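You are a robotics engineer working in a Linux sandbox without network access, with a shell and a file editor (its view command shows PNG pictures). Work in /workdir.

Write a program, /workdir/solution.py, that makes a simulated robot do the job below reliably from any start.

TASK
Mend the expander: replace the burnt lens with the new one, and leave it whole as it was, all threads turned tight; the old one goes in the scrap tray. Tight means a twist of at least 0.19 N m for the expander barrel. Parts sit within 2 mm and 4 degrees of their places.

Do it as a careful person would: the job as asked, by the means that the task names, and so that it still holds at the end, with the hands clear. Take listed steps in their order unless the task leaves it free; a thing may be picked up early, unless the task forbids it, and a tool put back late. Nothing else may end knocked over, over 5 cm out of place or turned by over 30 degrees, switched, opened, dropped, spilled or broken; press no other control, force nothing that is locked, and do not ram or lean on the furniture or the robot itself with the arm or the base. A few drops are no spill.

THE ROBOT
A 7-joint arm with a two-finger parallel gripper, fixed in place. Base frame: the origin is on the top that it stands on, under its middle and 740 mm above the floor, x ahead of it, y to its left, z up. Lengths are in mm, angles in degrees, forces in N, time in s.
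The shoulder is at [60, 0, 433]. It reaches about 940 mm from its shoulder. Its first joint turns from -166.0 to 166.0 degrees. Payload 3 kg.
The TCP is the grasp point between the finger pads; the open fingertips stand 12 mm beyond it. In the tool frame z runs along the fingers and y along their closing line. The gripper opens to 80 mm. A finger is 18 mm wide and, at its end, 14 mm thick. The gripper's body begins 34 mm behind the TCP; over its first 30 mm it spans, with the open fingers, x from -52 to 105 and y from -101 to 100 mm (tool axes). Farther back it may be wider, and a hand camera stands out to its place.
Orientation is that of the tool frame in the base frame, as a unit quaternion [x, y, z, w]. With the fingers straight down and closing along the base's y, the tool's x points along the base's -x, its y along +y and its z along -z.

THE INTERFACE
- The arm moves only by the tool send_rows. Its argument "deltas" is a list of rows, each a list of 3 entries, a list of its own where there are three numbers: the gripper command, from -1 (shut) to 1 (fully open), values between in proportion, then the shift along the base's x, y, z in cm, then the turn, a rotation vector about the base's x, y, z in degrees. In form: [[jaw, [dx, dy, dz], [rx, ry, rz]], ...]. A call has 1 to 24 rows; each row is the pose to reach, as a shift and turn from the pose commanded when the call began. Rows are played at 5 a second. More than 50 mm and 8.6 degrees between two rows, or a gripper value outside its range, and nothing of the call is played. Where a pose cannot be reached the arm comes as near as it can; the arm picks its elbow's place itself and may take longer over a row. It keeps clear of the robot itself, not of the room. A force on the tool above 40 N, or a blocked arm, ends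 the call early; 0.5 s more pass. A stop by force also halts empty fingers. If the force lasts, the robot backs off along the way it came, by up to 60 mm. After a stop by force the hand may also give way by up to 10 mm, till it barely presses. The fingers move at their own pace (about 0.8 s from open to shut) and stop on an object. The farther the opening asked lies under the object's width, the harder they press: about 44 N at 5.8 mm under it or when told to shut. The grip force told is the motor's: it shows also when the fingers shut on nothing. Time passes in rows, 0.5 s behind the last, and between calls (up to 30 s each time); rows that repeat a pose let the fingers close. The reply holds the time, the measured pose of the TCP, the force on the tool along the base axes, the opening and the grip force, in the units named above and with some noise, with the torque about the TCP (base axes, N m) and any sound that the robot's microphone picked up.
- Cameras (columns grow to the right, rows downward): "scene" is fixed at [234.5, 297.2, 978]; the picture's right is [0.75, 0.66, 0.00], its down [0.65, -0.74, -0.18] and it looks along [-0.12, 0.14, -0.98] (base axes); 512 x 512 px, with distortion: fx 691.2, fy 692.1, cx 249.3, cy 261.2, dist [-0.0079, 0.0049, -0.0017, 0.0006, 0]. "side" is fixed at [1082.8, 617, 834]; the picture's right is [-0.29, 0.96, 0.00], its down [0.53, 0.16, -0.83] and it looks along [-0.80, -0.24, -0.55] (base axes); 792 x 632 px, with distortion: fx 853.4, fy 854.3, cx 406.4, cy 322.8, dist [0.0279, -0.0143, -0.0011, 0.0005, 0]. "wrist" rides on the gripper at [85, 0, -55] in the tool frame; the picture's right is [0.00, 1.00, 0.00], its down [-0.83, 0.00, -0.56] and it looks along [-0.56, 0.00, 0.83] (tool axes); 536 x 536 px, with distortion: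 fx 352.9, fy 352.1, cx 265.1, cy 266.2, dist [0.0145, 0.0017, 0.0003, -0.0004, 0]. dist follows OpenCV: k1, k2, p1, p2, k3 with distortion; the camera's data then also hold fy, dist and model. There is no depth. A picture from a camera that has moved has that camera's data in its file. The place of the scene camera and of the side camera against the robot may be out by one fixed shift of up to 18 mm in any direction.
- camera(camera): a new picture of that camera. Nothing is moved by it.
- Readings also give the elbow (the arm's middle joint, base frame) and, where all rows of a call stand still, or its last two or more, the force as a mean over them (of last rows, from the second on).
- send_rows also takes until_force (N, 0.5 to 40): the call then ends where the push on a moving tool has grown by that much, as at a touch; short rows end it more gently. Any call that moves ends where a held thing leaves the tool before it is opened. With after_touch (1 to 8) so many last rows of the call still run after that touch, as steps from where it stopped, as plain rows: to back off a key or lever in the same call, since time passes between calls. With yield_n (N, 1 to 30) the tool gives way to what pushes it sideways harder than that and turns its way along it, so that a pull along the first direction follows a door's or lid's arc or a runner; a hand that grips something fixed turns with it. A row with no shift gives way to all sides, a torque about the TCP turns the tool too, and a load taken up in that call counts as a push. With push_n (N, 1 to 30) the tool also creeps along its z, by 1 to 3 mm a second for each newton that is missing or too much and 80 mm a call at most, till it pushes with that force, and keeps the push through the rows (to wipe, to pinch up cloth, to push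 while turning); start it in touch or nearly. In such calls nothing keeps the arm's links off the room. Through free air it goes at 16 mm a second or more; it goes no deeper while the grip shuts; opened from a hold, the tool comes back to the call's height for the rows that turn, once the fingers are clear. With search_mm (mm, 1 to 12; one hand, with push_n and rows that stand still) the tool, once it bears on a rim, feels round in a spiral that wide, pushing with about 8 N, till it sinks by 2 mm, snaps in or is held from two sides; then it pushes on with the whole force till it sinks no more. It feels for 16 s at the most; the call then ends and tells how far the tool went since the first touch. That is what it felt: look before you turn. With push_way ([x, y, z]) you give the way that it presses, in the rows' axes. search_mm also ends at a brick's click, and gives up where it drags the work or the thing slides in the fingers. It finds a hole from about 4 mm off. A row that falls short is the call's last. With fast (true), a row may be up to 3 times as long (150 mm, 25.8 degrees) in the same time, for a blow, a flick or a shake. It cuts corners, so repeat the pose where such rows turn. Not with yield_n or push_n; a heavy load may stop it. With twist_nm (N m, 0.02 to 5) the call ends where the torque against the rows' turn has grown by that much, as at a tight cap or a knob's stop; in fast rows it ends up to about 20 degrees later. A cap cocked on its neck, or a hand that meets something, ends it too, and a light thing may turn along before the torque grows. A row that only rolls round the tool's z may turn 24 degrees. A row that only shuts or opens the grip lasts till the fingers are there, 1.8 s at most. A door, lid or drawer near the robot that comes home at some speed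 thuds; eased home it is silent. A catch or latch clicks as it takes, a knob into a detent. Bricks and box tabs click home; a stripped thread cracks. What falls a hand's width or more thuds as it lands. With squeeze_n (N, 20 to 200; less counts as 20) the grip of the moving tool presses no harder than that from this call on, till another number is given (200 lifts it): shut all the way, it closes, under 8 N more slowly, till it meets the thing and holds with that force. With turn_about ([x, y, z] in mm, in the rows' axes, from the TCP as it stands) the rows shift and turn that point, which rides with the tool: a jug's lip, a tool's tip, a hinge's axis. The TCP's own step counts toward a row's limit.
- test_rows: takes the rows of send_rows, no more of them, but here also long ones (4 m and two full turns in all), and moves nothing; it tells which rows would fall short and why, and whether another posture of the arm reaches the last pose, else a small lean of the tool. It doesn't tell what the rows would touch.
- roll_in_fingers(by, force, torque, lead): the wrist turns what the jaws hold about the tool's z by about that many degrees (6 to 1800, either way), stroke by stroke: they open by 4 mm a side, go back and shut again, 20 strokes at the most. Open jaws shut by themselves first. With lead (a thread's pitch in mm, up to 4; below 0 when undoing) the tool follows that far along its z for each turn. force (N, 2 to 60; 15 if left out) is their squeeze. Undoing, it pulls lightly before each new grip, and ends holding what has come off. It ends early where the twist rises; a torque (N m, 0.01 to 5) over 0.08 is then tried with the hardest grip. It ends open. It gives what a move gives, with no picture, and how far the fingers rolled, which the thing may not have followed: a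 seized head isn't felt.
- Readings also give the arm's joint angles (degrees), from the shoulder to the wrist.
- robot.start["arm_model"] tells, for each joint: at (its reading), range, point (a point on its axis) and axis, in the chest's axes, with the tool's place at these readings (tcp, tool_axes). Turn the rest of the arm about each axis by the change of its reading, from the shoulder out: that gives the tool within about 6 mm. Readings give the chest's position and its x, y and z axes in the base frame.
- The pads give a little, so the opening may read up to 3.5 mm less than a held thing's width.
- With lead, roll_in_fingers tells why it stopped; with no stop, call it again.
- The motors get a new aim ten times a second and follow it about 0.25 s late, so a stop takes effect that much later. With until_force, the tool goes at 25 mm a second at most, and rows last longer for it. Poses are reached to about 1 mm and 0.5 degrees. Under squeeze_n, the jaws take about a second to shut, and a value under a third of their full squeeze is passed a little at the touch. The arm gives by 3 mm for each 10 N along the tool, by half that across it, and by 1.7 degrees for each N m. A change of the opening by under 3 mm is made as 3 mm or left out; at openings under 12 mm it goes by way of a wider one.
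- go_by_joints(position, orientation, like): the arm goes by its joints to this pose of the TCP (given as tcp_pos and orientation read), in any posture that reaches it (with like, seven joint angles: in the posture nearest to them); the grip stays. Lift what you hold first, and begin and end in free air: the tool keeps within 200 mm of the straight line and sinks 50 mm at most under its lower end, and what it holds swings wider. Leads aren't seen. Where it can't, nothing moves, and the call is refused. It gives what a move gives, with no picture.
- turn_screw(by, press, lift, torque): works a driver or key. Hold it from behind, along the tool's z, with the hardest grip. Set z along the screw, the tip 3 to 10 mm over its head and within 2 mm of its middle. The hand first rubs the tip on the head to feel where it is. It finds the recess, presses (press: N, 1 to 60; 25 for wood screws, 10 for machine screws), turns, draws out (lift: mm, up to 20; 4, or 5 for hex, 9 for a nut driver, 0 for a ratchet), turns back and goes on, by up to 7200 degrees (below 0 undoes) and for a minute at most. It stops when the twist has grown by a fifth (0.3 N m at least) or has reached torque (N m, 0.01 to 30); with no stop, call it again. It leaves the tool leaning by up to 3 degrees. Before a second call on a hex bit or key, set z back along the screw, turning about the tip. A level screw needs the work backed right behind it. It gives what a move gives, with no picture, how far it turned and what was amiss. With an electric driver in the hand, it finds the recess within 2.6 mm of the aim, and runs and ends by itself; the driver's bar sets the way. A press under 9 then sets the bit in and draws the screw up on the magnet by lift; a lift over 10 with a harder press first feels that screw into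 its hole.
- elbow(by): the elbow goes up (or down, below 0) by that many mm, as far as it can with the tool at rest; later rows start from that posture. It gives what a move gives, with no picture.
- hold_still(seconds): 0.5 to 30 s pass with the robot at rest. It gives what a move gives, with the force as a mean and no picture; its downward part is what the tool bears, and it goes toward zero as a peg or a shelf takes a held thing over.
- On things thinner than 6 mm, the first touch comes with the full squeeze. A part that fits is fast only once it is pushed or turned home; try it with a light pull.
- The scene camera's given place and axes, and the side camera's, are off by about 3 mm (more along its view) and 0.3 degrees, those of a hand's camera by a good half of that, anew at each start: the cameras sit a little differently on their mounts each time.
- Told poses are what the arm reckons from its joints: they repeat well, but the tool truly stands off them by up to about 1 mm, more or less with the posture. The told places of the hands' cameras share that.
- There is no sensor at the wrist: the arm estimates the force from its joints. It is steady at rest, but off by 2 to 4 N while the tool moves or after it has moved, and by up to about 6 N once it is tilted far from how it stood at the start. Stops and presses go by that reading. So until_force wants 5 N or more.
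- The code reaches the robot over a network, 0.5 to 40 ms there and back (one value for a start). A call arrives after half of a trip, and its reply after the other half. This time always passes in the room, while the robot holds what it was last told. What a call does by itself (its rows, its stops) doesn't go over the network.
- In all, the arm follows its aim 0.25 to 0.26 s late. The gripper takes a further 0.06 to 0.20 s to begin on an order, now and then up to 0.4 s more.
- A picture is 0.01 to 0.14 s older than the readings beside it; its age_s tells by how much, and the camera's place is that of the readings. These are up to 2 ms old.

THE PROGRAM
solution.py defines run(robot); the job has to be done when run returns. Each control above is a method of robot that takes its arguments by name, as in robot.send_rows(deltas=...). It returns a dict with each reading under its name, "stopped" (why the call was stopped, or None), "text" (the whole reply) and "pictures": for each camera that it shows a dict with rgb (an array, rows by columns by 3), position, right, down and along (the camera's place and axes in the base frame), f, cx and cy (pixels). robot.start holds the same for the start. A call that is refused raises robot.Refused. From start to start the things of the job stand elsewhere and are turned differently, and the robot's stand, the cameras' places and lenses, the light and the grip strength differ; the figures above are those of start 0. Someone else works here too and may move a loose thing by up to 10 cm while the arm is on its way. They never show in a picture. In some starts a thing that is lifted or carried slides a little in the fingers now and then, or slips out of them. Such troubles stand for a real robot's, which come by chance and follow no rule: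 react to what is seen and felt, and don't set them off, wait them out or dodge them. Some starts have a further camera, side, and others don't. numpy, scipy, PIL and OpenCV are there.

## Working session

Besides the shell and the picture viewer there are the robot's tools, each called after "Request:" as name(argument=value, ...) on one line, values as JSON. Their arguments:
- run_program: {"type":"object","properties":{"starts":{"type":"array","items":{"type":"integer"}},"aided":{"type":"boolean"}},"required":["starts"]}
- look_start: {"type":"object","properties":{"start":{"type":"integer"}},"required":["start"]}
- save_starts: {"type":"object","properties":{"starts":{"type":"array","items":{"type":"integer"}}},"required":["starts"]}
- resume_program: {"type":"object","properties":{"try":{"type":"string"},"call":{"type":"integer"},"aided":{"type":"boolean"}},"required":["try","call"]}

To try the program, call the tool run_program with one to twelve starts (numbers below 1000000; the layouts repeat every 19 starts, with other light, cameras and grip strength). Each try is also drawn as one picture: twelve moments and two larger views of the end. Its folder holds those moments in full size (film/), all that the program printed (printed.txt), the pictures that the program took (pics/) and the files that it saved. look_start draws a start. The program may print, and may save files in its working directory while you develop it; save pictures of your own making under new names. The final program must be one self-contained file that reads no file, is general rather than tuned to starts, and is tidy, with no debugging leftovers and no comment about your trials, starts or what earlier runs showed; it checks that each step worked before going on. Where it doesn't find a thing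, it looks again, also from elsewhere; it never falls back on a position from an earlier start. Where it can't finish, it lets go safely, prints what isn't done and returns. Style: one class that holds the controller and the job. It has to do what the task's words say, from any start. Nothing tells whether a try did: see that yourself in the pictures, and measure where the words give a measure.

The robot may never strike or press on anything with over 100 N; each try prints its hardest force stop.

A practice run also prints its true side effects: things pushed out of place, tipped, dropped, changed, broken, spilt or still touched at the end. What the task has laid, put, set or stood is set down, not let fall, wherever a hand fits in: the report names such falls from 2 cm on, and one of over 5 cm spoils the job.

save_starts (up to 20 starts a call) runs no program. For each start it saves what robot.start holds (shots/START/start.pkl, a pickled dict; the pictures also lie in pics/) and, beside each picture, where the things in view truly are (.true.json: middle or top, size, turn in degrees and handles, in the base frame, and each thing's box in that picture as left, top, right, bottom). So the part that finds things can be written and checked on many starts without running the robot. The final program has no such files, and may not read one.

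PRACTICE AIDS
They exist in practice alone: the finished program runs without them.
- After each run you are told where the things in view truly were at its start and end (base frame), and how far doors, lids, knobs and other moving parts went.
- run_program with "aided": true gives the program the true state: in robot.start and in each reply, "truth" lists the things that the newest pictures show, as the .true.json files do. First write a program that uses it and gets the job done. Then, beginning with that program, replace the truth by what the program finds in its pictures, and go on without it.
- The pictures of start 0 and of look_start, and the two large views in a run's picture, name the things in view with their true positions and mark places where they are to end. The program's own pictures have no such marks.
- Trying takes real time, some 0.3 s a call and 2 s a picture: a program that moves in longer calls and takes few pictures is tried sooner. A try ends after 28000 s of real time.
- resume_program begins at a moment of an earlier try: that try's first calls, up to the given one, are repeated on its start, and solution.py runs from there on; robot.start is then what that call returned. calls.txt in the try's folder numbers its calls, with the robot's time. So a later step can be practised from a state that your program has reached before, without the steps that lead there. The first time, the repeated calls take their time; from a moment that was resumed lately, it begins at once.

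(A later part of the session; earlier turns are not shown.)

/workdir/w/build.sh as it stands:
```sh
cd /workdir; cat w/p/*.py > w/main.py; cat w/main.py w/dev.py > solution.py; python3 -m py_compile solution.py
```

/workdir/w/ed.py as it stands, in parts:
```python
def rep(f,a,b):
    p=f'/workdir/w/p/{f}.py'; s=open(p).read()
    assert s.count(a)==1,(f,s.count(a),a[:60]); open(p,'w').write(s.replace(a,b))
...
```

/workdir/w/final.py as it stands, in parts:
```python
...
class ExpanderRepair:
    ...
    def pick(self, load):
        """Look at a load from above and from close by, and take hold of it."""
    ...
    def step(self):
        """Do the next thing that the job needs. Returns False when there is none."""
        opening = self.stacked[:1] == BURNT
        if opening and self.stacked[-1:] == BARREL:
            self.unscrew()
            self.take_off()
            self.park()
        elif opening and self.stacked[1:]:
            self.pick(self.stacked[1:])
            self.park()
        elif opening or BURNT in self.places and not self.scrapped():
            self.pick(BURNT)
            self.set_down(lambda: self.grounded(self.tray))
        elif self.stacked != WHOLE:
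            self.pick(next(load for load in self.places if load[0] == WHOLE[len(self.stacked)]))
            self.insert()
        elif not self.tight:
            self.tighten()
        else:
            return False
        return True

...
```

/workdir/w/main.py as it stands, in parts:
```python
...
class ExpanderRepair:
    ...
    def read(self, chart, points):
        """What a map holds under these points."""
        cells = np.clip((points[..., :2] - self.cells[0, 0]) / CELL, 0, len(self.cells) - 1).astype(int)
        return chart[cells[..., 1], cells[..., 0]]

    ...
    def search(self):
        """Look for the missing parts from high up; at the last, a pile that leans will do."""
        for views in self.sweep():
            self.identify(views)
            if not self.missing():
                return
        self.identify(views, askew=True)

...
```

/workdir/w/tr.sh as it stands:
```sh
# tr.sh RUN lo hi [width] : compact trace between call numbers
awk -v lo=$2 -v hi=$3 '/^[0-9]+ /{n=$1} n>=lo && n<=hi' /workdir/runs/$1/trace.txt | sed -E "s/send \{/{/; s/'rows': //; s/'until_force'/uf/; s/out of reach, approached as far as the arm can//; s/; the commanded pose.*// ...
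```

Request:
run_program(starts=[146,147,148,149,150,151,152,153,154,155,156,157])

```text
start 146: the program ran to its end; ended at 438 s after 260 calls; force stops 0; side effects: none; picture: runs/060_start146/film.png
truly, at the start (base frame, mm): new lens middle [441.0, -29.0, 9.0], turned 178.0 degrees; output lens middle [280.0, 47.0, 83.0], turned 0.0 degrees; pressure ring middle [280.0, 47.0, 95.0], turned 0.0 degrees; expander barrel middle [280.0, 47.0, 69.0], turned 0.0 degrees; exp scrap top [401.0, 124.0, 4.0], turned -67.0 degrees; slotted post middle [635.0, 157.0, 55.0], turned -2.0 degrees; scrap tray middle [401.0, 124.0, 13.0], turned -67.0 degrees; expander leaflet middle [409.0, 341.0, 133.0], turned 6.0 degrees; guard roof middle [670.0, 12.0, 16.0], turned 0.0 degrees; beam dump middle [725.0, 157.0, 18.0], turned 0.0 degrees
truly, at the end (base frame, mm): new lens middle [280.0, 47.0, 46.0], turned 154.0 degrees; output lens middle [280.0, 47.0, 83.0], turned -20.0 degrees; pressure ring middle [280.0, 47.0, 95.0], turned -21.0 degrees; expander barrel middle [280.0, 47.0, 69.0], turned 7.0 degrees; burnt lens middle [403.0, 124.0, 13.0], turned -3.0 degrees; exp scrap top [401.0, 124.0, 4.0], turned -67.0 degrees; scrap tray middle [401.0, 124.0, 13.0], turned -67.0 degrees; slotted post middle [635.0, 157.0, 55.0], turned -2.0 degrees; expander leaflet middle [409.0, 341.0, 133.0], turned 6.0 degrees
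The expander is mended.

start 147: the program ran to its end; ended at 457 s after 279 calls; force stops 0; side effects: none; picture: runs/060_start147/film.png
truly, at the start (base frame, mm): new lens middle [38.0, -449.0, 9.0], turned 152.0 degrees; output lens middle [97.0, -280.0, 83.0], turned -90.0 degrees; pressure ring middle [97.0, -280.0, 95.0], turned -90.0 degrees; expander barrel middle [97.0, -280.0, 69.0], turned -90.0 degrees; exp scrap top [206.0, -402.0, 4.0], turned -53.0 degrees; scrap tray middle [206.0, -402.0, 13.0], turned -53.0 degrees; slotted post middle [207.0, -635.0, 55.0], turned -92.0 degrees; expander leaflet middle [403.0, -389.0, 133.0], turned -88.0 degrees; guard roof middle [62.0, -670.0, 16.0], turned -90.0 degrees
truly, at the end (base frame, mm): new lens middle [97.0, -280.0, 46.0], turned 153.0 degrees; output lens middle [97.0, -280.0, 83.0], turned -112.0 degrees; pressure ring middle [97.0, -280.0, 95.0], turned -112.0 degrees; expander barrel middle [97.0, -280.0, 69.0], turned -62.0 degrees; burnt lens middle [204.0, -402.0, 13.0], turned 164.0 degrees; exp scrap top [206.0, -402.0, 4.0], turned -53.0 degrees; scrap tray middle [206.0, -402.0, 13.0], turned -53.0 degrees; expander leaflet middle [403.0, -389.0, 133.0], turned -88.0 degrees; slotted post middle [207.0, -635.0, 55.0], turned -92.0 degrees
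The expander is mended.

start 148: the program ran to its end; ended at 482 s after 320 calls; force stops 0; side effects: none; picture: runs/060_start148/film.png
truly, at the start (base frame, mm): new lens middle [384.0, 212.0, 9.0], turned -87.0 degrees; output lens middle [200.0, 196.0, 83.0], turned 45.0 degrees; pressure ring middle [200.0, 196.0, 95.0], turned 45.0 degrees; expander barrel middle [200.0, 196.0, 69.0], turned 45.0 degrees; exp scrap top [305.0, 326.0, 4.0], turned -137.0 degrees; expander leaflet middle [61.0, 472.0, 133.0], turned 44.0 degrees; scrap tray middle [305.0, 326.0, 13.0], turned -137.0 degrees; slotted post middle [373.0, 525.0, 55.0], turned 43.0 degrees
truly, at the end (base frame, mm): new lens middle [200.0, 196.0, 46.0], turned -56.0 degrees; output lens middle [200.0, 196.0, 83.0], turned -42.0 degrees; pressure ring middle [200.0, 196.0, 95.0], turned -42.0 degrees; expander barrel middle [200.0, 196.0, 69.0], turned 97.0 degrees; burnt lens middle [307.0, 325.0, 13.0], turned -3.0 degrees; exp scrap top [305.0, 326.0, 4.0], turned -137.0 degrees; scrap tray middle [305.0, 326.0, 13.0], turned -137.0 degrees; expander leaflet middle [61.0, 472.0, 133.0], turned 44.0 degrees; slotted post middle [373.0, 525.0, 55.0], turned 43.0 degrees
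The expander is mended.

start 149: the program ran to its end; ended at 436 s after 266 calls; force stops 1, the hardest at 40 N; side effects: none; picture: runs/060_start149/film.png
truly, at the start (base frame, mm): new lens middle [27.0, -398.0, 9.0], turned -161.0 degrees; output lens middle [97.0, -280.0, 83.0], turned -90.0 degrees; pressure ring middle [97.0, -280.0, 95.0], turned -90.0 degrees; expander barrel middle [97.0, -280.0, 69.0], turned -90.0 degrees; exp scrap top [188.0, -436.0, 4.0], turned -84.0 degrees; expander leaflet middle [381.0, -274.0, 133.0], turned -84.0 degrees; scrap tray middle [188.0, -436.0, 13.0], turned -84.0 degrees
truly, at the end (base frame, mm): new lens middle [97.0, -281.0, 46.0], turned -160.0 degrees; output lens middle [97.0, -281.0, 83.0], turned -105.0 degrees; pressure ring middle [97.0, -280.0, 95.0], turned -105.0 degrees; expander barrel middle [97.0, -280.0, 69.0], turned -63.0 degrees; burnt lens middle [187.0, -436.0, 13.0], turned -135.0 degrees; exp scrap top [188.0, -436.0, 4.0], turned -84.0 degrees; scrap tray middle [188.0, -436.0, 13.0], turned -84.0 degrees; expander leaflet middle [381.0, -274.0, 133.0], turned -84.0 degrees; slotted post middle [207.0, -635.0, 55.0], turned -92.0 degrees
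  ! 69 send 91 row 2: the force on the tool passed its limit []
The expander is mended.

start 150: the program ran to its end; ended at 435 s after 258 calls; force stops 0; side effects: none; picture: runs/060_start150/film.png
truly, at the start (base frame, mm): new lens middle [186.0, -254.0, 9.0], turned 31.0 degrees; output lens middle [97.0, -280.0, 83.0], turned -90.0 degrees; pressure ring middle [97.0, -280.0, 95.0], turned -90.0 degrees; expander barrel middle [97.0, -280.0, 69.0], turned -90.0 degrees; exp scrap top [100.0, -466.0, 4.0], turned -60.0 degrees; scrap tray middle [100.0, -466.0, 13.0], turned -60.0 degrees; slotted post middle [207.0, -635.0, 55.0], turned -92.0 degrees; expander leaflet middle [355.0, -159.0, 133.0], turned -83.0 degrees; guard roof middle [62.0, -670.0, 16.0], turned -90.0 degrees; beam dump middle [207.0, -725.0, 18.0], turned -90.0 degrees
truly, at the end (base frame, mm): new lens middle [97.0, -280.0, 46.0], turned 31.0 degrees; output lens middle [97.0, -280.0, 83.0], turned -100.0 degrees; pressure ring middle [97.0, -279.0, 95.0], turned -100.0 degrees; expander barrel middle [97.0, -280.0, 69.0], turned -62.0 degrees; burnt lens middle [101.0, -468.0, 13.0], turned -114.0 degrees; exp scrap top [100.0, -466.0, 4.0], turned -60.0 degrees; scrap tray middle [100.0, -466.0, 13.0], turned -60.0 degrees; slotted post middle [207.0, -635.0, 55.0], turned -92.0 degrees
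The expander is mended.

start 151: the program ran to its end; ended at 526 s after 319 calls; force stops 0; side effects: exp burnt on the floor; exp burnt was dropped, not set down; picture: runs/060_start151/film.png
truly, at the start (base frame, mm): new lens middle [273.0, -64.0, 9.0], turned -81.0 degrees; output lens middle [280.0, 97.0, 83.0], turned 0.0 degrees; pressure ring middle [280.0, 97.0, 95.0], turned 0.0 degrees; expander barrel middle [280.0, 97.0, 69.0], turned 0.0 degrees; exp scrap top [478.0, 146.0, 4.0], turned -116.0 degrees; scrap tray middle [478.0, 146.0, 13.0], turned -116.0 degrees; slotted post middle [635.0, 207.0, 55.0], turned -2.0 degrees; guard roof middle [670.0, 62.0, 16.0], turned 0.0 degrees; beam dump middle [725.0, 207.0, 18.0], turned 0.0 degrees; knurled nut middle [817.0, -38.0, 15.0], turned 0.0 degrees
truly, at the end (base frame, mm): new lens middle [280.0, 97.0, 46.0], turned -79.0 degrees; output lens middle [280.0, 97.0, 83.0], turned -14.0 degrees; pressure ring middle [280.0, 97.0, 95.0], turned -14.0 degrees; expander barrel middle [280.0, 97.0, 69.0], turned 12.0 degrees; exp scrap top [478.0, 146.0, 4.0], turned -116.0 degrees; scrap tray middle [478.0, 146.0, 13.0], turned -116.0 degrees; slotted post middle [635.0, 207.0, 55.0], turned -2.0 degrees; expander leaflet middle [209.0, 384.0, 133.0], turned 12.0 degrees
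  ! 120 send 140 row 5: the held thing left the tool; the comm []
Taking stock: the burnt lens has slipped out of the fingers.
  ! 121 send 140  ['heard: thud']
Not done: the burnt lens is not in the scrap tray.

start 152: the program ran to its end; ended at 469 s after 282 calls; force stops 0; side effects: none; picture: runs/060_start152/film.png
truly, at the start (base frame, mm): new lens middle [234.0, 335.0, 9.0], turned 35.0 degrees; output lens middle [94.0, 302.0, 83.0], turned 45.0 degrees; pressure ring middle [94.0, 302.0, 95.0], turned 45.0 degrees; expander barrel middle [94.0, 302.0, 69.0], turned 45.0 degrees; exp scrap top [122.0, 473.0, 4.0], turned 52.0 degrees; expander leaflet middle [-66.0, 603.0, 133.0], turned 42.0 degrees; scrap tray middle [122.0, 473.0, 13.0], turned 52.0 degrees; slotted post middle [267.0, 631.0, 55.0], turned 43.0 degrees
truly, at the end (base frame, mm): new lens middle [94.0, 302.0, 46.0], turned 90.0 degrees; output lens middle [94.0, 302.0, 83.0], turned 76.0 degrees; pressure ring middle [94.0, 302.0, 95.0], turned 76.0 degrees; expander barrel middle [94.0, 302.0, 69.0], turned 19.0 degrees; burnt lens middle [122.0, 473.0, 13.0], turned -31.0 degrees; exp scrap top [122.0, 473.0, 4.0], turned 52.0 degrees; scrap tray middle [122.0, 473.0, 13.0], turned 52.0 degrees; expander leaflet middle [-66.0, 603.0, 133.0], turned 42.0 degrees
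  ! 96 send 149 row 4: the held thing left the tool; the comm []
Taking stock: the spacer has slipped out of the fingers.
The expander is mended.

start 153: the program ran to its end; ended at 435 s after 263 calls; force stops 0; side effects: none; picture: runs/060_start153/film.png
truly, at the start (base frame, mm): new lens middle [30.0, -475.0, 9.0], turned 64.0 degrees; output lens middle [97.0, -280.0, 83.0], turned -90.0 degrees; pressure ring middle [97.0, -280.0, 95.0], turned -90.0 degrees; expander barrel middle [97.0, -280.0, 69.0], turned -90.0 degrees; exp scrap top [163.0, -451.0, 4.0], turned -103.0 degrees; expander leaflet middle [396.0, -194.0, 133.0], turned -93.0 degrees; scrap tray middle [163.0, -451.0, 13.0], turned -103.0 degrees
truly, at the end (base frame, mm): new lens middle [97.0, -281.0, 46.0], turned 67.0 degrees; output lens middle [97.0, -280.0, 83.0], turned -111.0 degrees; pressure ring middle [97.0, -280.0, 95.0], turned -111.0 degrees; expander barrel middle [97.0, -280.0, 69.0], turned -105.0 degrees; burnt lens middle [163.0, -450.0, 13.0], turned -165.0 degrees; exp scrap top [163.0, -451.0, 4.0], turned -103.0 degrees; scrap tray middle [163.0, -451.0, 13.0], turned -103.0 degrees; slotted post middle [207.0, -635.0, 55.0], turned -92.0 degrees
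The expander is mended.

start 154: the program ran to its end; ended at 437 s after 258 calls; force stops 0; side effects: none; picture: runs/060_start154/film.png
truly, at the start (base frame, mm): new lens middle [262.0, -25.0, 9.0], turned 94.0 degrees; output lens middle [280.0, 47.0, 83.0], turned 0.0 degrees; pressure ring middle [280.0, 47.0, 95.0], turned 0.0 degrees; expander barrel middle [280.0, 47.0, 69.0], turned 0.0 degrees; exp scrap top [495.0, 92.0, 4.0], turned -2.0 degrees; scrap tray middle [495.0, 92.0, 13.0], turned -2.0 degrees; slotted post middle [635.0, 157.0, 55.0], turned -2.0 degrees; guard roof middle [670.0, 12.0, 16.0], turned 0.0 degrees; beam dump middle [725.0, 157.0, 18.0], turned 0.0 degrees
truly, at the end (base frame, mm): new lens middle [280.0, 47.0, 46.0], turned 93.0 degrees; output lens middle [280.0, 47.0, 83.0], turned 72.0 degrees; pressure ring middle [280.0, 48.0, 95.0], turned 72.0 degrees; expander barrel middle [280.0, 47.0, 69.0], turned 6.0 degrees; burnt lens middle [493.0, 93.0, 13.0], turned 120.0 degrees; exp scrap top [495.0, 92.0, 4.0], turned -2.0 degrees; scrap tray middle [495.0, 92.0, 13.0], turned -2.0 degrees; slotted post middle [635.0, 157.0, 55.0], turned -2.0 degrees
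The expander is mended.

start 155: the program ran to its end; ended at 328 s after 198 calls; force stops 0; side effects: none; picture: runs/060_start155/film.png
truly, at the start (base frame, mm): new lens middle [297.0, -6.0, 9.0], turned 123.0 degrees; output lens middle [280.0, 147.0, 83.0], turned 0.0 degrees; pressure ring middle [280.0, 147.0, 95.0], turned 0.0 degrees; expander barrel middle [280.0, 147.0, 69.0], turned 0.0 degrees; exp scrap top [411.0, 175.0, 4.0], turned -78.0 degrees; scrap tray middle [411.0, 175.0, 13.0], turned -78.0 degrees; guard roof middle [670.0, 112.0, 16.0], turned 0.0 degrees
truly, at the end (base frame, mm): new lens middle [280.0, 147.0, 46.0], turned 124.0 degrees; spacer tube middle [423.0, 212.0, 26.0], turned -155.0 degrees; output lens middle [439.0, 162.0, 18.0], turned -109.0 degrees; pressure ring middle [509.0, 171.0, 8.0], turned -64.0 degrees; expander barrel middle [428.0, 56.0, 39.0], turned -48.0 degrees; burnt lens middle [401.0, 153.0, 13.0], turned -71.0 degrees; exp scrap top [411.0, 175.0, 4.0], turned -78.0 degrees; expander leaflet middle [303.0, 429.0, 133.0], turned 12.0 degrees; scrap tray middle [411.0, 175.0, 13.0], turned -78.0 degrees
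  ! 176 go_b 146 the held thing left the tool; the commanded p ['heard: thud']
Taking stock: the spacer has slipped out of the fingers.
Stopped: the hand has no room for the spacer.
Not done: the expander is not whole; the barrel has not been tightened.

start 156: the program ran to its end; ended at 429 s after 259 calls; force stops 0; side effects: none; picture: runs/060_start156/film.png
truly, at the start (base frame, mm): new lens middle [180.0, -280.0, 9.0], turned 153.0 degrees; output lens middle [97.0, -280.0, 83.0], turned -90.0 degrees; pressure ring middle [97.0, -280.0, 95.0], turned -90.0 degrees; expander barrel middle [97.0, -280.0, 69.0], turned -90.0 degrees; exp scrap top [174.0, -489.0, 4.0], turned -88.0 degrees; scrap tray middle [174.0, -489.0, 13.0], turned -88.0 degrees; slotted post middle [207.0, -635.0, 55.0], turned -92.0 degrees; guard roof middle [62.0, -670.0, 16.0], turned -90.0 degrees
truly, at the end (base frame, mm): new lens middle [97.0, -280.0, 46.0], turned 176.0 degrees; output lens middle [97.0, -280.0, 83.0], turned -91.0 degrees; pressure ring middle [97.0, -280.0, 95.0], turned -92.0 degrees; expander barrel middle [97.0, -280.0, 69.0], turned -84.0 degrees; burnt lens middle [174.0, -490.0, 13.0], turned -114.0 degrees; exp scrap top [174.0, -489.0, 4.0], turned -88.0 degrees; scrap tray middle [174.0, -489.0, 13.0], turned -88.0 degrees; expander leaflet middle [364.0, -250.0, 133.0], turned -95.0 degrees; slotted post middle [207.0, -635.0, 55.0], turned -92.0 degrees
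The expander is mended.

start 157: the program ran to its end; ended at 498 s after 321 calls; force stops 0; side effects: none; picture: runs/060_start157/film.png
truly, at the start (base frame, mm): new lens middle [64.0, 331.0, 9.0], turned -2.0 degrees; output lens middle [129.0, 267.0, 83.0], turned 45.0 degrees; pressure ring middle [129.0, 267.0, 95.0], turned 45.0 degrees; expander barrel middle [129.0, 267.0, 69.0], turned 45.0 degrees; exp scrap top [282.0, 204.0, 4.0], turned -112.0 degrees; expander leaflet middle [-78.0, 443.0, 133.0], turned 54.0 degrees; slotted post middle [303.0, 595.0, 55.0], turned 43.0 degrees; scrap tray middle [282.0, 204.0, 13.0], turned -112.0 degrees
truly, at the end (base frame, mm): new lens middle [130.0, 267.0, 46.0], turned 111.0 degrees; output lens middle [130.0, 267.0, 83.0], turned 9.0 degrees; pressure ring middle [130.0, 267.0, 95.0], turned 9.0 degrees; expander barrel middle [129.0, 267.0, 69.0], turned 33.0 degrees; burnt lens middle [281.0, 206.0, 13.0], turned 66.0 degrees; exp scrap top [282.0, 204.0, 4.0], turned -112.0 degrees; expander leaflet middle [-78.0, 443.0, 133.0], turned 54.0 degrees; slotted post middle [303.0, 595.0, 55.0], turned 43.0 degrees; scrap tray middle [282.0, 204.0, 13.0], turned -112.0 degrees
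The expander is mended.
```

```bash
cd /workdir; sh w/tr.sh 060_start151 116 123 170; echo; sh w/tr.sh 060_start155 172 198 150 | grep -v "go_b {} R.*F\[.*w6\|camera"; echo; sh w/tr.sh 060_start149 67 71 170
```

```text
116 camera []
  # inspect burnt lens [280.18  96.68  37.  ] [0.59 0.63 0.  ] 1.0
117 {uf: 8,(5,0.35,[-0.0,0.1,-24.5])} R420 t192.6 p[279.7,96.7,60.6] yaw 17.8 tilt 0.3 F[0.7,0.1,0.9] w53.6 0.2 q[6,32,3,150,-143,3,-44]  
118 {uf: 8,(3,0.35,[0.5,-0.0,-4.9])} R422 t193.7 p[280.1,96.7,55.2] yaw 17.4 tilt 0.3 F[0.6,-0.1,0.7] w53.6 0.0 q[6,33,4,149,-143,3,-44]  
119 {'squeeze_n': 40,(2,-1.0,[0.0,0.0,0.0])} R425 t195.3 p[280.1,96.7,55.3] yaw 17.2 tilt 0.3 F[0.5,-0.1,1.0] w41.0 28.7 q[6,33,4,149,-143,3,-44]  
120 {(5,-1.0,[0.0,0.0,85.0])} R428 t197.3 p[280.1,97.1,140.1] yaw 17.4 tilt 0.3 F[0.2,-0.2,0.9] w0.0 9.0 q[36,17,-25,156,-137,-11,-47] stopped in row 5: the held thing le
  # MISHAP the burnt lens has slipped out of the fingers
121 {(2,np.float64(0.25),[0.0,0.0,0.0])} R430 t198.9 p[280.0,97.2,140.2] yaw 17.4 tilt 0.3 F[0.1,-0.1,0.8] w49.8 0.1 q[36,17,-25,156,-137,-11,-47]  ['heard: thud']
122 camera []
123 go_b {} R437 t201.7 p[280.4,97.0,141.0] yaw 26.1 tilt 0.2 F[1.0,-0.2,0.2] w49.8 0.1 q[35,17,-23,155,-141,-10,-51]  

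172 {'squeeze_n': 40,(2,-1.0,[0.0,0.0,0.0])} R569 t279.8 p[488.4,260.3,26.7] yaw -110.3 tilt 0.1 F[-0.7,1.9,0.4] w41.0 35.7 q[30,44,0,128,-2,7,-36]  
173 {(7,-1.0,[0.0,0.0,122.0])} R577 t281.8 p[487.5,260.4,147.7] yaw -110.3 tilt 0.1 F[-1.0,0.7,-2.0] w41.0 35.9 q[29,24,1,136,-2,20,-36]  
174 go_b {} R583 t283.2 p[484.5,261.4,152.2] yaw -109.9 tilt 10.7 F[0.4,0.5,-2.2] w41.0 35.8 q[33,23,-3,138,-31,13,-9]  
175 go_b {} R590 t284.6 p[464.7,253.2,151.5] yaw -111.0 tilt 16.0 F[0.4,1.0,-3.3] w41.0 35.8 q[35,22,-8,141,-59,6,17]  
176 go_b {} R597 t286.6 p[421.1,229.4,146.3] yaw -111.8 tilt 15.9 F[1.0,0.4,0.1] w0.0 27.9 q[35,20,-13,144,-90,0,45] the held thing left the tool
  # MISHAP the spacer has slipped out of the fingers
177 {(2,np.float64(0.25),[0.0,0.0,0.0])} R599 t288.1 p[421.1,229.4,146.2] yaw -111.8 tilt 15.9 F[1.1,0.5,0.0] w49.8 0.1 q[35,20,-13,144,-90,0,45]  
  # identified ('pressure ring',) [508.5  169.51   0.  ]
  # identified ('spacer',) [427.59 211.3    0.  ]
179 go_b {} R610 t293.9 p[354.9,191.6,138.6] yaw -38.2 tilt 10.1 F[0.0,1.1,-0.7] w49.8 0.0 q[37,20,-16,147,-117,-6,0]  
180 go_b {} R612 t295.6 p[280.1,147.3,140.7] yaw 38.5 tilt 0.2 F[-0.6,0.6,0.3] w49.8 0.0 q[44,19,-18,148,-154,-13,-36]  
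181 {(2,np.float64(0.25),[-0.3,-0.0,45.3])} R613 t296.6 p[279.0,147.5,186.1] yaw 38.5 tilt 0.2 F[-0.3,0.8,-0.4] w49.8 0.1 q[62,12,-34,150,-158,-20,-30
183 {(11,np.float64(0.25),[0.8,-0.2,-45.1],[-0.1,0.2,-85.1])} R621 t301.3 p[280.4,146.9,141.1] yaw -46.8 tilt 0.1 F[-1.0,1.2,-0.3] w49.8 0.1 q[64,22,-
185 {(11,np.float64(0.25),[-0.6,0.4,-0.1],[0.0,-0.1,85.2])} R629 t306.3 p[280.1,147.2,141.6] yaw 38.5 tilt 0.4 F[-1.4,0.6,0.3] w49.8 0.1 q[47,19,-22,1
187 {(11,np.float64(0.25),[-0.3,0.1,-0.6],[-0.4,-0.2,84.9])} R641 t311.6 p[279.7,147.4,140.4] yaw 123.4 tilt 0.5 F[0.0,0.8,0.2] w49.8 0.0 q[48,20,-23,
  # seated new lens [ 0.37 -0.52] 0.89
189 go_b {} R652 t317.4 p[462.8,236.6,223.5] yaw 24.1 tilt 34.0 F[0.6,0.2,-0.3] w49.8 0.1 q[43,8,-15,145,-98,16,-85]  
190 go_b {} R654 t319.3 p[502.9,185.9,329.0] yaw -66.8 tilt 34.2 F[0.6,0.4,-0.5] w49.8 0.0 q[43,-3,-12,141,-49,47,-42]  
191 go_b {} R656 t321.2 p[375.3,212.1,399.8] yaw -146.2 tilt 19.9 F[-1.0,1.2,-0.3] w49.8 0.1 q[33,-14,0,137,0,77,0]  
192 go_b {} R658 t322.6 p[437.4,46.1,399.9] yaw -172.9 tilt 20.1 F[-1.2,1.0,-0.6] w49.8 0.0 q[9,-14,-2,136,0,77,0]  
194 go_b {} R662 t324.2 p[392.5,184.6,399.9] yaw -150.8 tilt 20.0 F[-1.1,1.5,0.2] w49.8 0.0 q[27,-14,1,137,0,77,0]  
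196 go_b {} R665 t325.5 p[298.9,295.4,399.7] yaw -129.0 tilt 20.0 F[-1.1,1.3,0.1] w49.8 0.1 q[50,-14,0,137,0,77,0]  
  # identified ('output lens',) [443.72 161.68   0.  ]
  # stock ('new lens',) {('barrel',): array([428.9 , 55.64,  0.  ]),('burnt lens',): array([410. ,175.5,  4. ]),('pressure ring',): array([508.5 ,169.
198 {(2,0.35,[0.0,0.0,0.0])} R672 t328.5 p[299.0,295.2,399.6] yaw -129.2 tilt 20.0 F[-1.1,1.3,0.2] w53.8 0.0 q[50,-14,0,137,0,77,0]  
  # Traceback (most recent call last):
  File "solution.py",line 950,in run
    self.mend()
    ~~~~~~~~~^^
  File "solution.py",line 927,in mend
    while self.step():
          ~~~~~~~~~^^
  File "solution.py",line 912,in step
    self.pick(next(load for load in self.places if load[0] == WHOLE[len(self.stacked)]))
    ~~~~~~~~~^^^^^^^^^^^^^^^^^^^^^^^^^^^^^^^^^^^^^^^^^^^^^^^^^^^^^^^^^^^^^^^^^^^^^^^^^^^
  File "solution.py",line 703,in pick
    yaw = self.station(load,place,aside)
  File "solution.py",line 504,in station
    raise RuntimeError(f"the hand has no room for the {load[0]}")
RuntimeError: the hand has no room for the spacer


67 {(3,0.68,[0.0,0.0,0.0],[0.1,-0.1,-59.9])} R224 t116.5 p[97.6,-281.0,91.9] yaw -136.7 tilt 0.3 F[0.8,-0.8,1.0] w65.8 0.1 q[-86,27,-11,151,-114,-5,-24]  
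68 {(1,0.68,[-0.1,0.3,-0.6])} R225 t117.2 p[97.7,-280.9,91.9] yaw -136.0 tilt 0.3 F[0.4,-1.1,1.1] w65.8 0.1 q[-86,27,-11,151,-115,-5,-25]  
69 {'squeeze_n': 40,(2,-1.0,[0.0,0.0,0.0])} R230 t119.2 p[97.1,-281.3,90.9] yaw -136.5 tilt 0.5 F[6.4,5.1,25.3] w52.8 37.7 q[-87,27,-10,150,-115,-5,-24] stopped in row 2:
70 {(4,-1.0,[0.0,0.0,0.0],[-0.4,-0.3,60.1])} R233 t120.5 p[97.9,-281.5,90.6] yaw -76.5 tilt 0.1 F[-3.5,-2.8,3.3] w52.8 38.0 q[-82,29,-10,144,-141,-8,-52]  
71 {(2,np.float64(0.62),[0.0,0.0,0.0])} R236 t122.1 p[97.8,-281.6,90.5] yaw -76.2 tilt 0.1 F[0.9,0.1,1.2] w64.8 0.0 q[-82,29,-10,144,-141,-8,-52]  
```

View /workdir/runs/060_start155/film.png

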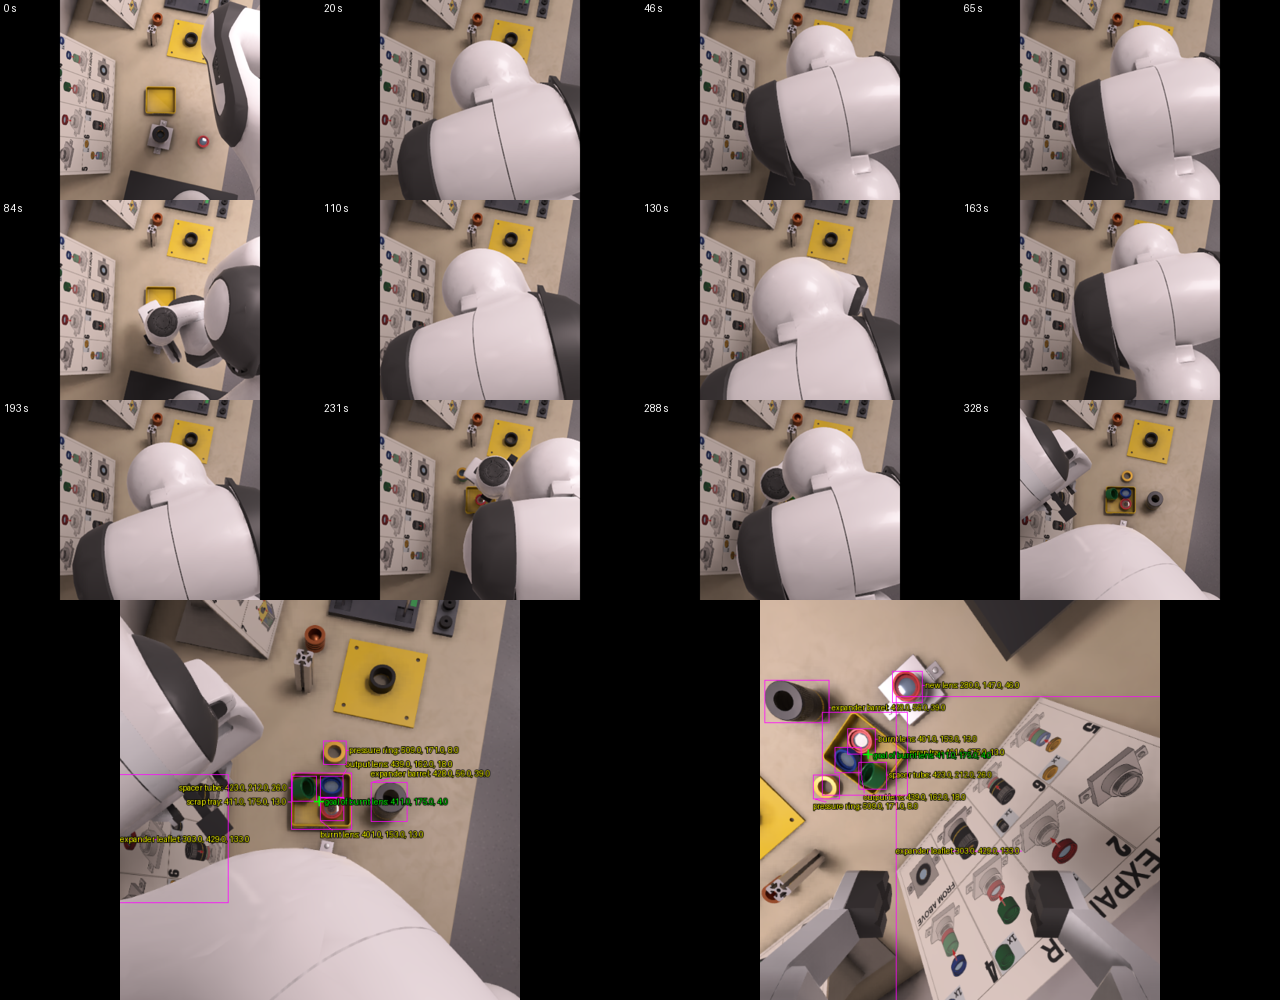

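```bash
cd /workdir; python3 - <<'E'
import glob,re
for f in sorted(glob.glob('runs/04[5-9]_*/trace.txt')+glob.glob('runs/060_*/trace.txt')):
    L=open(f).read().split('\n')
    if not any('MISHAP' in l and 'slipped' in l for l in L): continue
    g=[]
    for i,l in enumerate(L):
        m=re.search(r' w([\d.]+) ([\d.]+) q',l)
        if 'squeeze_n' in l and m and 38<float(m[1])<43: g.append(f"{m[1]}/{m[2]}")
        if 'MISHAP' in l and 'slipped' in l: g.append('SLIP:'+l.split('the ')[1].split(' has')[0]+('(go)' if 'go_b' in L[i-1] else ''))
    print(f.split('/')[1],' '.join(g))
E
```

```text
045_start72 41.3/27.2 41.3/26.5 40.6/26.8 41.3/27.0 SLIP:spacer 40.6/27.1
046_start88 41.2/31.2 40.6/31.7 40.6/31.1 SLIP:new lens 41.2/31.0 41.2/30.9 41.2/31.3 41.4/30.9 41.7/30.4 41.4/31.7 40.9/30.7 40.9/31.1
048_start111 41.1/38.1 40.8/37.6 40.8/38.1 41.1/38.2 SLIP:barrel
049_start128 SLIP:barrel 41.4/28.9 40.9/29.0 40.7/29.0 41.2/29.0
049_start129 41.4/43.0 SLIP:spacer(go)
060_start151 41.6/28.9 41.0/28.7 SLIP:burnt lens 41.3/29.0 41.4/29.0 41.4/29.0 41.6/29.5 41.4/28.9 41.6/29.0 41.2/29.2 41.4/28.8
060_start152 41.4/28.7 SLIP:spacer 41.2/28.9 40.7/29.0 40.7/29.6 41.2/29.3
060_start155 41.0/36.0 40.8/35.9 40.5/35.3 41.0/35.7 SLIP:spacer(go)
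```

```bash
cd /workdir; rm -rf w/p_v2; cp -r w/p w/p_v2; cp w/final.py w/final_v2.py; cat w/drop.py w/drop2.py | head -70; cat w/ed.py; cd w; cat > e.py <<'E'
from ed import *
rep('p/7job.py', "self.pick(self.stacked[1:])", "self.pick(self.stacked[-1:])")
E
head -3 e.py; grep -n "p/" ed.py
```

```text
NM = {'spacer': 'spacer tube', 'output lens': 'output lens', 'pressure ring': 'pressure ring', 'burnt lens': 'burnt lens'}
def _run(robot):
    e = ExpanderRepair(robot); rng = np.random.default_rng(int(robot.start['tcp_pos'][0] * 10) % 1000 + int(robot.start['pictures']['wrist']['rgb'].sum() % 1000))
    def st():
        robot.camera(camera='wrist'); T = robot.truth
        return [(np.round(np.array(T[NM[p]]['centre']) - np.r_[A, 0]).astype(int).tolist(), T[NM[p]]['tilt']) for p in PILE]
    def ok(s): return all(t < 3 and abs(c[2] - z) < 1.5 for (c, t), z in zip(s, (65, 83, 95)))
    def short(s): return ' '.join('%d,%d,%d/%d' % (*c, t) for c, t in s)
    e.survey(); e.unscrew(); e.park(); A = np.round(e.axis)
    for k in range(10):
        load = PILE[rng.choice([0, 0, 1, 1, 2]):]
        e.pick(load); e.held = None; h = rng.uniform(8, 45); d = rng.uniform(1.5, 4.5)
        e.send(h * UP, count=3); e.send(np.r_[d * e.heading(rng.uniform(0, 360)), 0], np.r_[rng.uniform(0, 6) * e.heading(rng.uniform(0, 360)), 0], count=2); e.release(); e.stacked += load
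        e.set_jaws(66); e.rise(150); s = st(); line = 'drop %d h%d d%.1f: %s' % (len(load), h, d, '' if ok(s) else short(s))
        if any(np.hypot(*c[:2]) > 25 for c, t in s): print(line, 'OFF'); return
        y0 = sum(e.stroke()) / 2
        for yaw in (y0 - 45, y0 + 45, y0, y0 + 80):
            if ok(s): break
            e.move(np.r_[e.axis, 150], yaw)
            for z in (63, 87, 100):
                if e.move(np.r_[e.axis, z], yaw, step=5, until_force=8): line += ' STOP'
                else: e.grip(NEW); line += ' w%.0f' % e.now['width']; e.set_jaws(66)
            e.rise(150); s = st(); line += ' | y%d ' % yaw + ('ok' if ok(s) else short(s))
            if any(np.hypot(*c[:2]) > 25 for c, t in s): print(line, 'OFF'); return
        print(line)
        if not ok(s): return

NM = {'spacer': 'spacer tube', 'output lens': 'output lens', 'pressure ring': 'pressure ring', 'burnt lens': 'burnt lens'}
def _run(robot):
    e = ExpanderRepair(robot); rng = np.random.default_rng(int(robot.start['pictures']['wrist']['rgb'].sum() % 100000))
    def st(A):
        robot.camera(camera='wrist'); T = robot.truth
        return [(np.round(np.array(T[NM[p]]['centre']) - np.r_[A[:2], 0]).astype(int).tolist(), T[NM[p]]['tilt']) for p in PILE]
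    def ok(s): return all(t < 3 and abs(c[2] - s[0][0][2] - z) < 1.5 for (c, t), z in zip(s, (0, 18, 30)))
    def short(s): return 'ok' if ok(s) else ' '.join('%d,%d,%d/%d' % (*c, t) for c, t in s)
    e.survey(); e.unscrew(); e.park(); table = rng.random() < TABLE
    if table: e.pick(PILE); e.park()
    for k in range(7):
        A = e.places.get(PILE, e.seat(PILE))
        e.pick(PILE); e.held = None; h = rng.uniform(40, 90) if table else rng.uniform(15, 50); d = rng.uniform(1.5, 4)
        e.send(h * UP, count=3); e.send(np.r_[d * e.heading(rng.uniform(0, 360)), 0], np.r_[rng.uniform(3, 14 if table else 5) * e.heading(rng.uniform(0, 360)), 0], count=2); e.release()
        e.rise(150); s = st(A); line = 'drop %s h%d: %s' % ('T' if table else 'E', h, short(s))
        if ok(s):
            if table: e.places[PILE] = np.r_[A[:2] + s[0][0][:2], 0]
            else: e.stacked += PILE
            print(line); continue
        for j in range(3):
            try: e.take_stock(); done = True
            except InterruptedError: done = False
            except RuntimeError as err: print(line, err); return
            e.rise(150); s = st(A); line += ' | ' + short(s)
            if done: break
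        print(line, [l for l in e.places if set(l) & set(PILE)])
        if not ok(s) or not (PILE in e.places or e.stacked[1:] == PILE): return
TABLE = 0.7
def rep(f,a,b):
    p=f'/workdir/w/p/{f}.py'; s=open(p).read()
    assert s.count(a)==1,(f,s.count(a),a[:60]); open(p,'w').write(s.replace(a,b))
def fn(f,name,new):
    """replace a method"""
    import re
    p=f'/workdir/w/p/{f}.py'; s=open(p).read()
    m=re.search(r'(    @\w+\n)?    def '+name+r'\(.*?\n\n(?=    def |    @|    # ----|\ndef |\Z)',s,re.S); assert m,name
    open(p,'w').write(s[:m.start()]+new+s[m.end():])
from ed import *
rep('p/7job.py', "self.pick(self.stacked[1:])", "self.pick(self.stacked[-1:])")
2:    p=f'/workdir/w/p/{f}.py'; s=open(p).read()
7:    p=f'/workdir/w/p/{f}.py'; s=open(p).read()
```

```bash
cd /workdir/w; python3 - <<'E'
from ed import *
rep('7job', "self.pick(self.stacked[1:])", "self.pick(self.stacked[-1:])")
E
sh build.sh
```

```text
(no output)
```

Request:
run_program(starts=[72,88,111,128,129,136,151,152,155])

```text
start 72: the program ran to its end; ended at 634 s after 423 calls; force stops 0; side effects: none; picture: runs/061_start72/film.png
truly, at the start (base frame, mm): new lens middle [384.0, 212.0, 9.0], turned -87.0 degrees; output lens middle [200.0, 196.0, 83.0], turned 45.0 degrees; pressure ring middle [200.0, 196.0, 95.0], turned 45.0 degrees; expander barrel middle [200.0, 196.0, 69.0], turned 45.0 degrees; exp scrap top [305.0, 326.0, 4.0], turned -137.0 degrees; expander leaflet middle [61.0, 472.0, 133.0], turned 44.0 degrees; scrap tray middle [305.0, 326.0, 13.0], turned -137.0 degrees; slotted post middle [373.0, 525.0, 55.0], turned 43.0 degrees; guard roof middle [501.0, 447.0, 16.0], turned 45.0 degrees; beam dump middle [437.0, 588.0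, 18.0], turned 45.0 degrees
truly, at the end (base frame, mm): new lens middle [200.0, 196.0, 46.0], turned -56.0 degrees; output lens middle [199.0, 196.0, 83.0], turned -33.0 degrees; pressure ring middle [199.0, 196.0, 95.0], turned -28.0 degrees; expander barrel middle [200.0, 196.0, 69.0], turned 87.0 degrees; burnt lens middle [305.0, 324.0, 13.0], turned -93.0 degrees; exp scrap top [305.0, 326.0, 4.0], turned -137.0 degrees; scrap tray middle [305.0, 326.0, 13.0], turned -137.0 degrees; expander leaflet middle [61.0, 472.0, 133.0], turned 44.0 degrees; slotted post middle [373.0, 525.0, 55.0], turned 43.0 degrees
The expander is mended.

start 88: the program ran to its end; ended at 532 s after 325 calls; force stops 0; side effects: none; picture: runs/061_start88/film.png
truly, at the start (base frame, mm): new lens middle [49.0, 348.0, 9.0], turned -9.0 degrees; output lens middle [153.0, 330.0, 83.0], turned 90.0 degrees; pressure ring middle [153.0, 330.0, 95.0], turned 90.0 degrees; expander barrel middle [153.0, 330.0, 69.0], turned 90.0 degrees; exp scrap top [129.0, 543.0, 4.0], turned 88.0 degrees; scrap tray middle [129.0, 543.0, 13.0], turned 88.0 degrees
truly, at the end (base frame, mm): new lens middle [153.0, 330.0, 46.0], turned -9.0 degrees; output lens middle [154.0, 330.0, 83.0], turned 90.0 degrees; pressure ring middle [154.0, 330.0, 95.0], turned 90.0 degrees; expander barrel middle [153.0, 330.0, 69.0], turned 179.0 degrees; burnt lens middle [129.0, 544.0, 13.0], turned 119.0 degrees; exp scrap top [129.0, 543.0, 4.0], turned 88.0 degrees; scrap tray middle [129.0, 543.0, 13.0], turned 88.0 degrees; expander leaflet middle [-131.0, 447.0, 133.0], turned 99.0 degrees
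The expander is mended.

start 111: the program ran to its end; ended at 661 s after 399 calls; force stops 0; side effects: none; picture: runs/061_start111/film.png
truly, at the start (base frame, mm): new lens middle [27.0, -398.0, 9.0], turned -161.0 degrees; output lens middle [97.0, -280.0, 83.0], turned -90.0 degrees; pressure ring middle [97.0, -280.0, 95.0], turned -90.0 degrees; expander barrel middle [97.0, -280.0, 69.0], turned -90.0 degrees; exp scrap top [187.0, -436.0, 4.0], turned -84.0 degrees; guard roof middle [62.0, -670.0, 16.0], turned -90.0 degrees; scrap tray middle [187.0, -436.0, 13.0], turned -84.0 degrees; slotted post middle [207.0, -635.0, 55.0], turned -92.0 degrees
truly, at the end (base frame, mm): new lens middle [97.0, -280.0, 46.0], turned -162.0 degrees; output lens middle [97.0, -281.0, 83.0], turned -114.0 degrees; pressure ring middle [97.0, -281.0, 95.0], turned -106.0 degrees; expander barrel middle [97.0, -280.0, 69.0], turned -52.0 degrees; burnt lens middle [188.0, -437.0, 13.0], turned -146.0 degrees; exp scrap top [187.0, -436.0, 4.0], turned -84.0 degrees; scrap tray middle [187.0, -436.0, 13.0], turned -84.0 degrees; expander leaflet middle [381.0, -274.0, 133.0], turned -84.0 degrees; slotted post middle [207.0, -635.0, 55.0], turned -92.0 degrees
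  ! 78 send 169 row 5: the held thing left the tool; the comm []
Taking stock: the barrel has slipped out of the fingers.
  ! 182 send 122 row 6: the held thing left the tool; the comm ['heard: thud']
Taking stock: the spacer has slipped out of the fingers.
The expander is mended.

start 128: the program ran to its end; ended at 585 s after 355 calls; force stops 0; side effects: none; picture: runs/061_start128/film.png
truly, at the start (base frame, mm): new lens middle [38.0, -449.0, 9.0], turned 152.0 degrees; output lens middle [97.0, -280.0, 83.0], turned -90.0 degrees; pressure ring middle [97.0, -280.0, 95.0], turned -90.0 degrees; expander barrel middle [97.0, -280.0, 69.0], turned -90.0 degrees; exp scrap top [206.0, -402.0, 4.0], turned -53.0 degrees; expander leaflet middle [403.0, -389.0, 133.0], turned -88.0 degrees; scrap tray middle [206.0, -402.0, 13.0], turned -53.0 degrees
truly, at the end (base frame, mm): new lens middle [97.0, -280.0, 46.0], turned 153.0 degrees; output lens middle [97.0, -279.0, 83.0], turned -97.0 degrees; pressure ring middle [97.0, -279.0, 95.0], turned -109.0 degrees; expander barrel middle [97.0, -280.0, 69.0], turned -104.0 degrees; burnt lens middle [203.0, -402.0, 13.0], turned 153.0 degrees; exp scrap top [206.0, -402.0, 4.0], turned -53.0 degrees; scrap tray middle [206.0, -402.0, 13.0], turned -53.0 degrees; expander leaflet middle [403.0, -389.0, 133.0], turned -88.0 degrees; slotted post middle [207.0, -635.0, 55.0], turned -92.0 degrees
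The expander is mended.

start 129: the program ran to its end; ended at 768 s after 506 calls; force stops 2, the hardest at 40 N; side effects: none; picture: runs/061_start129/film.png
truly, at the start (base frame, mm): new lens middle [384.0, 212.0, 9.0], turned -87.0 degrees; output lens middle [200.0, 196.0, 83.0], turned 45.0 degrees; pressure ring middle [200.0, 196.0, 95.0], turned 45.0 degrees; expander barrel middle [200.0, 196.0, 69.0], turned 45.0 degrees; exp scrap top [305.0, 326.0, 4.0], turned -137.0 degrees; expander leaflet middle [61.0, 472.0, 133.0], turned 44.0 degrees; slotted post middle [373.0, 525.0, 55.0], turned 43.0 degrees; scrap tray middle [305.0, 326.0, 13.0], turned -137.0 degrees
truly, at the end (base frame, mm): new lens middle [200.0, 196.0, 46.0], turned -79.0 degrees; output lens middle [201.0, 196.0, 83.0], turned 35.0 degrees; pressure ring middle [201.0, 196.0, 95.0], turned -30.0 degrees; expander barrel middle [200.0, 196.0, 69.0], turned 120.0 degrees; burnt lens middle [306.0, 326.0, 13.0], turned -3.0 degrees; exp scrap top [305.0, 326.0, 4.0], turned -137.0 degrees; scrap tray middle [305.0, 326.0, 13.0], turned -137.0 degrees; expander leaflet middle [61.0, 472.0, 133.0], turned 44.0 degrees; slotted post middle [373.0, 525.0, 55.0], turned 43.0 degrees
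  ! 108 send 162 row 4: the held thing left the tool; the comm []
Taking stock: the barrel has slipped out of the fingers.
  ! 204 send 142 row 4: the held thing left the tool; the comm []
Taking stock: the spacer has slipped out of the fingers.
  ! 328 send 141 row 7: the held thing left the tool; the comm ['heard: thud']
Taking stock: the output lens has slipped out of the fingers.
  ! 424 send 91 row 4: the force on the tool passed its limit []
  ! 499 send 88 row 12: the force on the tool passed its limi []
The expander is mended.

start 136: the program ran to its end; ended at 627 s after 372 calls; force stops 0; side effects: none; picture: runs/061_start136/film.png
truly, at the start (base frame, mm): new lens middle [297.0, -6.0, 9.0], turned 123.0 degrees; output lens middle [280.0, 147.0, 83.0], turned 0.0 degrees; pressure ring middle [280.0, 147.0, 95.0], turned 0.0 degrees; expander barrel middle [280.0, 147.0, 69.0], turned 0.0 degrees; exp scrap top [411.0, 175.0, 4.0], turned -78.0 degrees; slotted post middle [635.0, 257.0, 55.0], turned -2.0 degrees; scrap tray middle [411.0, 175.0, 13.0], turned -78.0 degrees; guard roof middle [670.0, 112.0, 16.0], turned 0.0 degrees; beam dump middle [725.0, 257.0, 18.0], turned 0.0 degrees; expander leaflet middle [303.0, 429.0, 133.0], turned 12.0 degrees
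truly, at the end (base frame, mm): new lens middle [280.0, 147.0, 46.0], turned 127.0 degrees; output lens middle [280.0, 147.0, 83.0], turned 147.0 degrees; pressure ring middle [280.0, 147.0, 95.0], turned -30.0 degrees; expander barrel middle [280.0, 147.0, 69.0], turned -48.0 degrees; burnt lens middle [412.0, 173.0, 13.0], turned -69.0 degrees; exp scrap top [411.0, 175.0, 4.0], turned -78.0 degrees; expander leaflet middle [303.0, 429.0, 133.0], turned 12.0 degrees; scrap tray middle [411.0, 175.0, 13.0], turned -78.0 degrees; slotted post middle [635.0, 257.0, 55.0], turned -2.0 degrees
The expander is mended.

start 151: the program ran to its end; ended at 586 s after 357 calls; force stops 0; side effects: none; picture: runs/061_start151/film.png
truly, at the start (base frame, mm): new lens middle [273.0, -64.0, 9.0], turned -81.0 degrees; output lens middle [280.0, 97.0, 83.0], turned 0.0 degrees; pressure ring middle [280.0, 97.0, 95.0], turned 0.0 degrees; expander barrel middle [280.0, 97.0, 69.0], turned 0.0 degrees; exp scrap top [478.0, 146.0, 4.0], turned -116.0 degrees; scrap tray middle [478.0, 146.0, 13.0], turned -116.0 degrees; slotted post middle [635.0, 207.0, 55.0], turned -2.0 degrees; guard roof middle [670.0, 62.0, 16.0], turned 0.0 degrees; beam dump middle [725.0, 207.0, 18.0], turned 0.0 degrees; knurled nut middle [817.0, -38.0, 15.0], turned 0.0 degrees
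truly, at the end (base frame, mm): new lens middle [280.0, 97.0, 46.0], turned -78.0 degrees; output lens middle [279.0, 97.0, 83.0], turned -32.0 degrees; pressure ring middle [279.0, 97.0, 95.0], turned -12.0 degrees; expander barrel middle [280.0, 97.0, 69.0], turned 13.0 degrees; burnt lens middle [480.0, 147.0, 13.0], turned 3.0 degrees; exp scrap top [478.0, 146.0, 4.0], turned -116.0 degrees; scrap tray middle [478.0, 146.0, 13.0], turned -116.0 degrees; slotted post middle [635.0, 207.0, 55.0], turned -2.0 degrees; expander leaflet middle [209.0, 384.0, 133.0], turned 12.0 degrees
The expander is mended.

start 152: the program ran to its end; ended at 299 s after 223 calls; force stops 0; side effects: none; picture: runs/061_start152/film.png
truly, at the start (base frame, mm): new lens middle [234.0, 335.0, 9.0], turned 35.0 degrees; output lens middle [94.0, 302.0, 83.0], turned 45.0 degrees; pressure ring middle [94.0, 302.0, 95.0], turned 45.0 degrees; expander barrel middle [94.0, 302.0, 69.0], turned 45.0 degrees; exp scrap top [122.0, 473.0, 4.0], turned 52.0 degrees; expander leaflet middle [-66.0, 603.0, 133.0], turned 42.0 degrees; scrap tray middle [122.0, 473.0, 13.0], turned 52.0 degrees; slotted post middle [267.0, 631.0, 55.0], turned 43.0 degrees
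truly, at the end (base frame, mm): new lens middle [234.0, 335.0, 9.0], turned 35.0 degrees; spacer tube middle [-149.0, 361.0, 15.0], turned 63.0 degrees; output lens middle [380.0, 332.0, 9.0], turned 15.0 degrees; pressure ring middle [-40.0, 332.0, 8.0], turned 69.0 degrees; expander barrel middle [224.0, 188.0, 39.0], turned 67.0 degrees; burnt lens middle [94.0, 302.0, 46.0], turned 45.0 degrees; exp scrap top [122.0, 473.0, 4.0], turned 52.0 degrees; expander leaflet middle [-73.0, 613.0, 133.0], turned 40.0 degrees; scrap tray middle [122.0, 473.0, 13.0], turned 52.0 degrees
  ! 78 send 165 row 5: the held thing left the tool; the comm []
Taking stock: the barrel has slipped out of the fingers.
Stopped: the hand has no room for the spacer.
While withdrawing: the hand has no room for the spacer.
Not done: the burnt lens is not in the scrap tray; the new lens is not fitted; the expander is not whole; the barrel has not been tightened.

start 155: the program ran to its end; ended at 622 s after 377 calls; force stops 0; side effects: none; picture: runs/061_start155/film.png
truly, at the start (base frame, mm): new lens middle [297.0, -6.0, 9.0], turned 123.0 degrees; output lens middle [280.0, 147.0, 83.0], turned 0.0 degrees; pressure ring middle [280.0, 147.0, 95.0], turned 0.0 degrees; expander barrel middle [280.0, 147.0, 69.0], turned 0.0 degrees; exp scrap top [411.0, 175.0, 4.0], turned -78.0 degrees; scrap tray middle [411.0, 175.0, 13.0], turned -78.0 degrees; guard roof middle [670.0, 112.0, 16.0], turned 0.0 degrees
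truly, at the end (base frame, mm): new lens middle [280.0, 147.0, 46.0], turned 123.0 degrees; output lens middle [280.0, 147.0, 83.0], turned -31.0 degrees; pressure ring middle [280.0, 147.0, 95.0], turned -112.0 degrees; expander barrel middle [280.0, 147.0, 69.0], turned -50.0 degrees; burnt lens middle [412.0, 175.0, 13.0], turned -66.0 degrees; exp scrap top [411.0, 175.0, 4.0], turned -78.0 degrees; expander leaflet middle [303.0, 429.0, 133.0], turned 12.0 degrees; scrap tray middle [411.0, 175.0, 13.0], turned -78.0 degrees; slotted post middle [635.0, 257.0, 55.0], turned -2.0 degrees
  ! 105 go_b 145 the held thing left the tool; the commanded p ['heard: thud']
Taking stock: the pressure ring has slipped out of the fingers.
The expander is mended.
```

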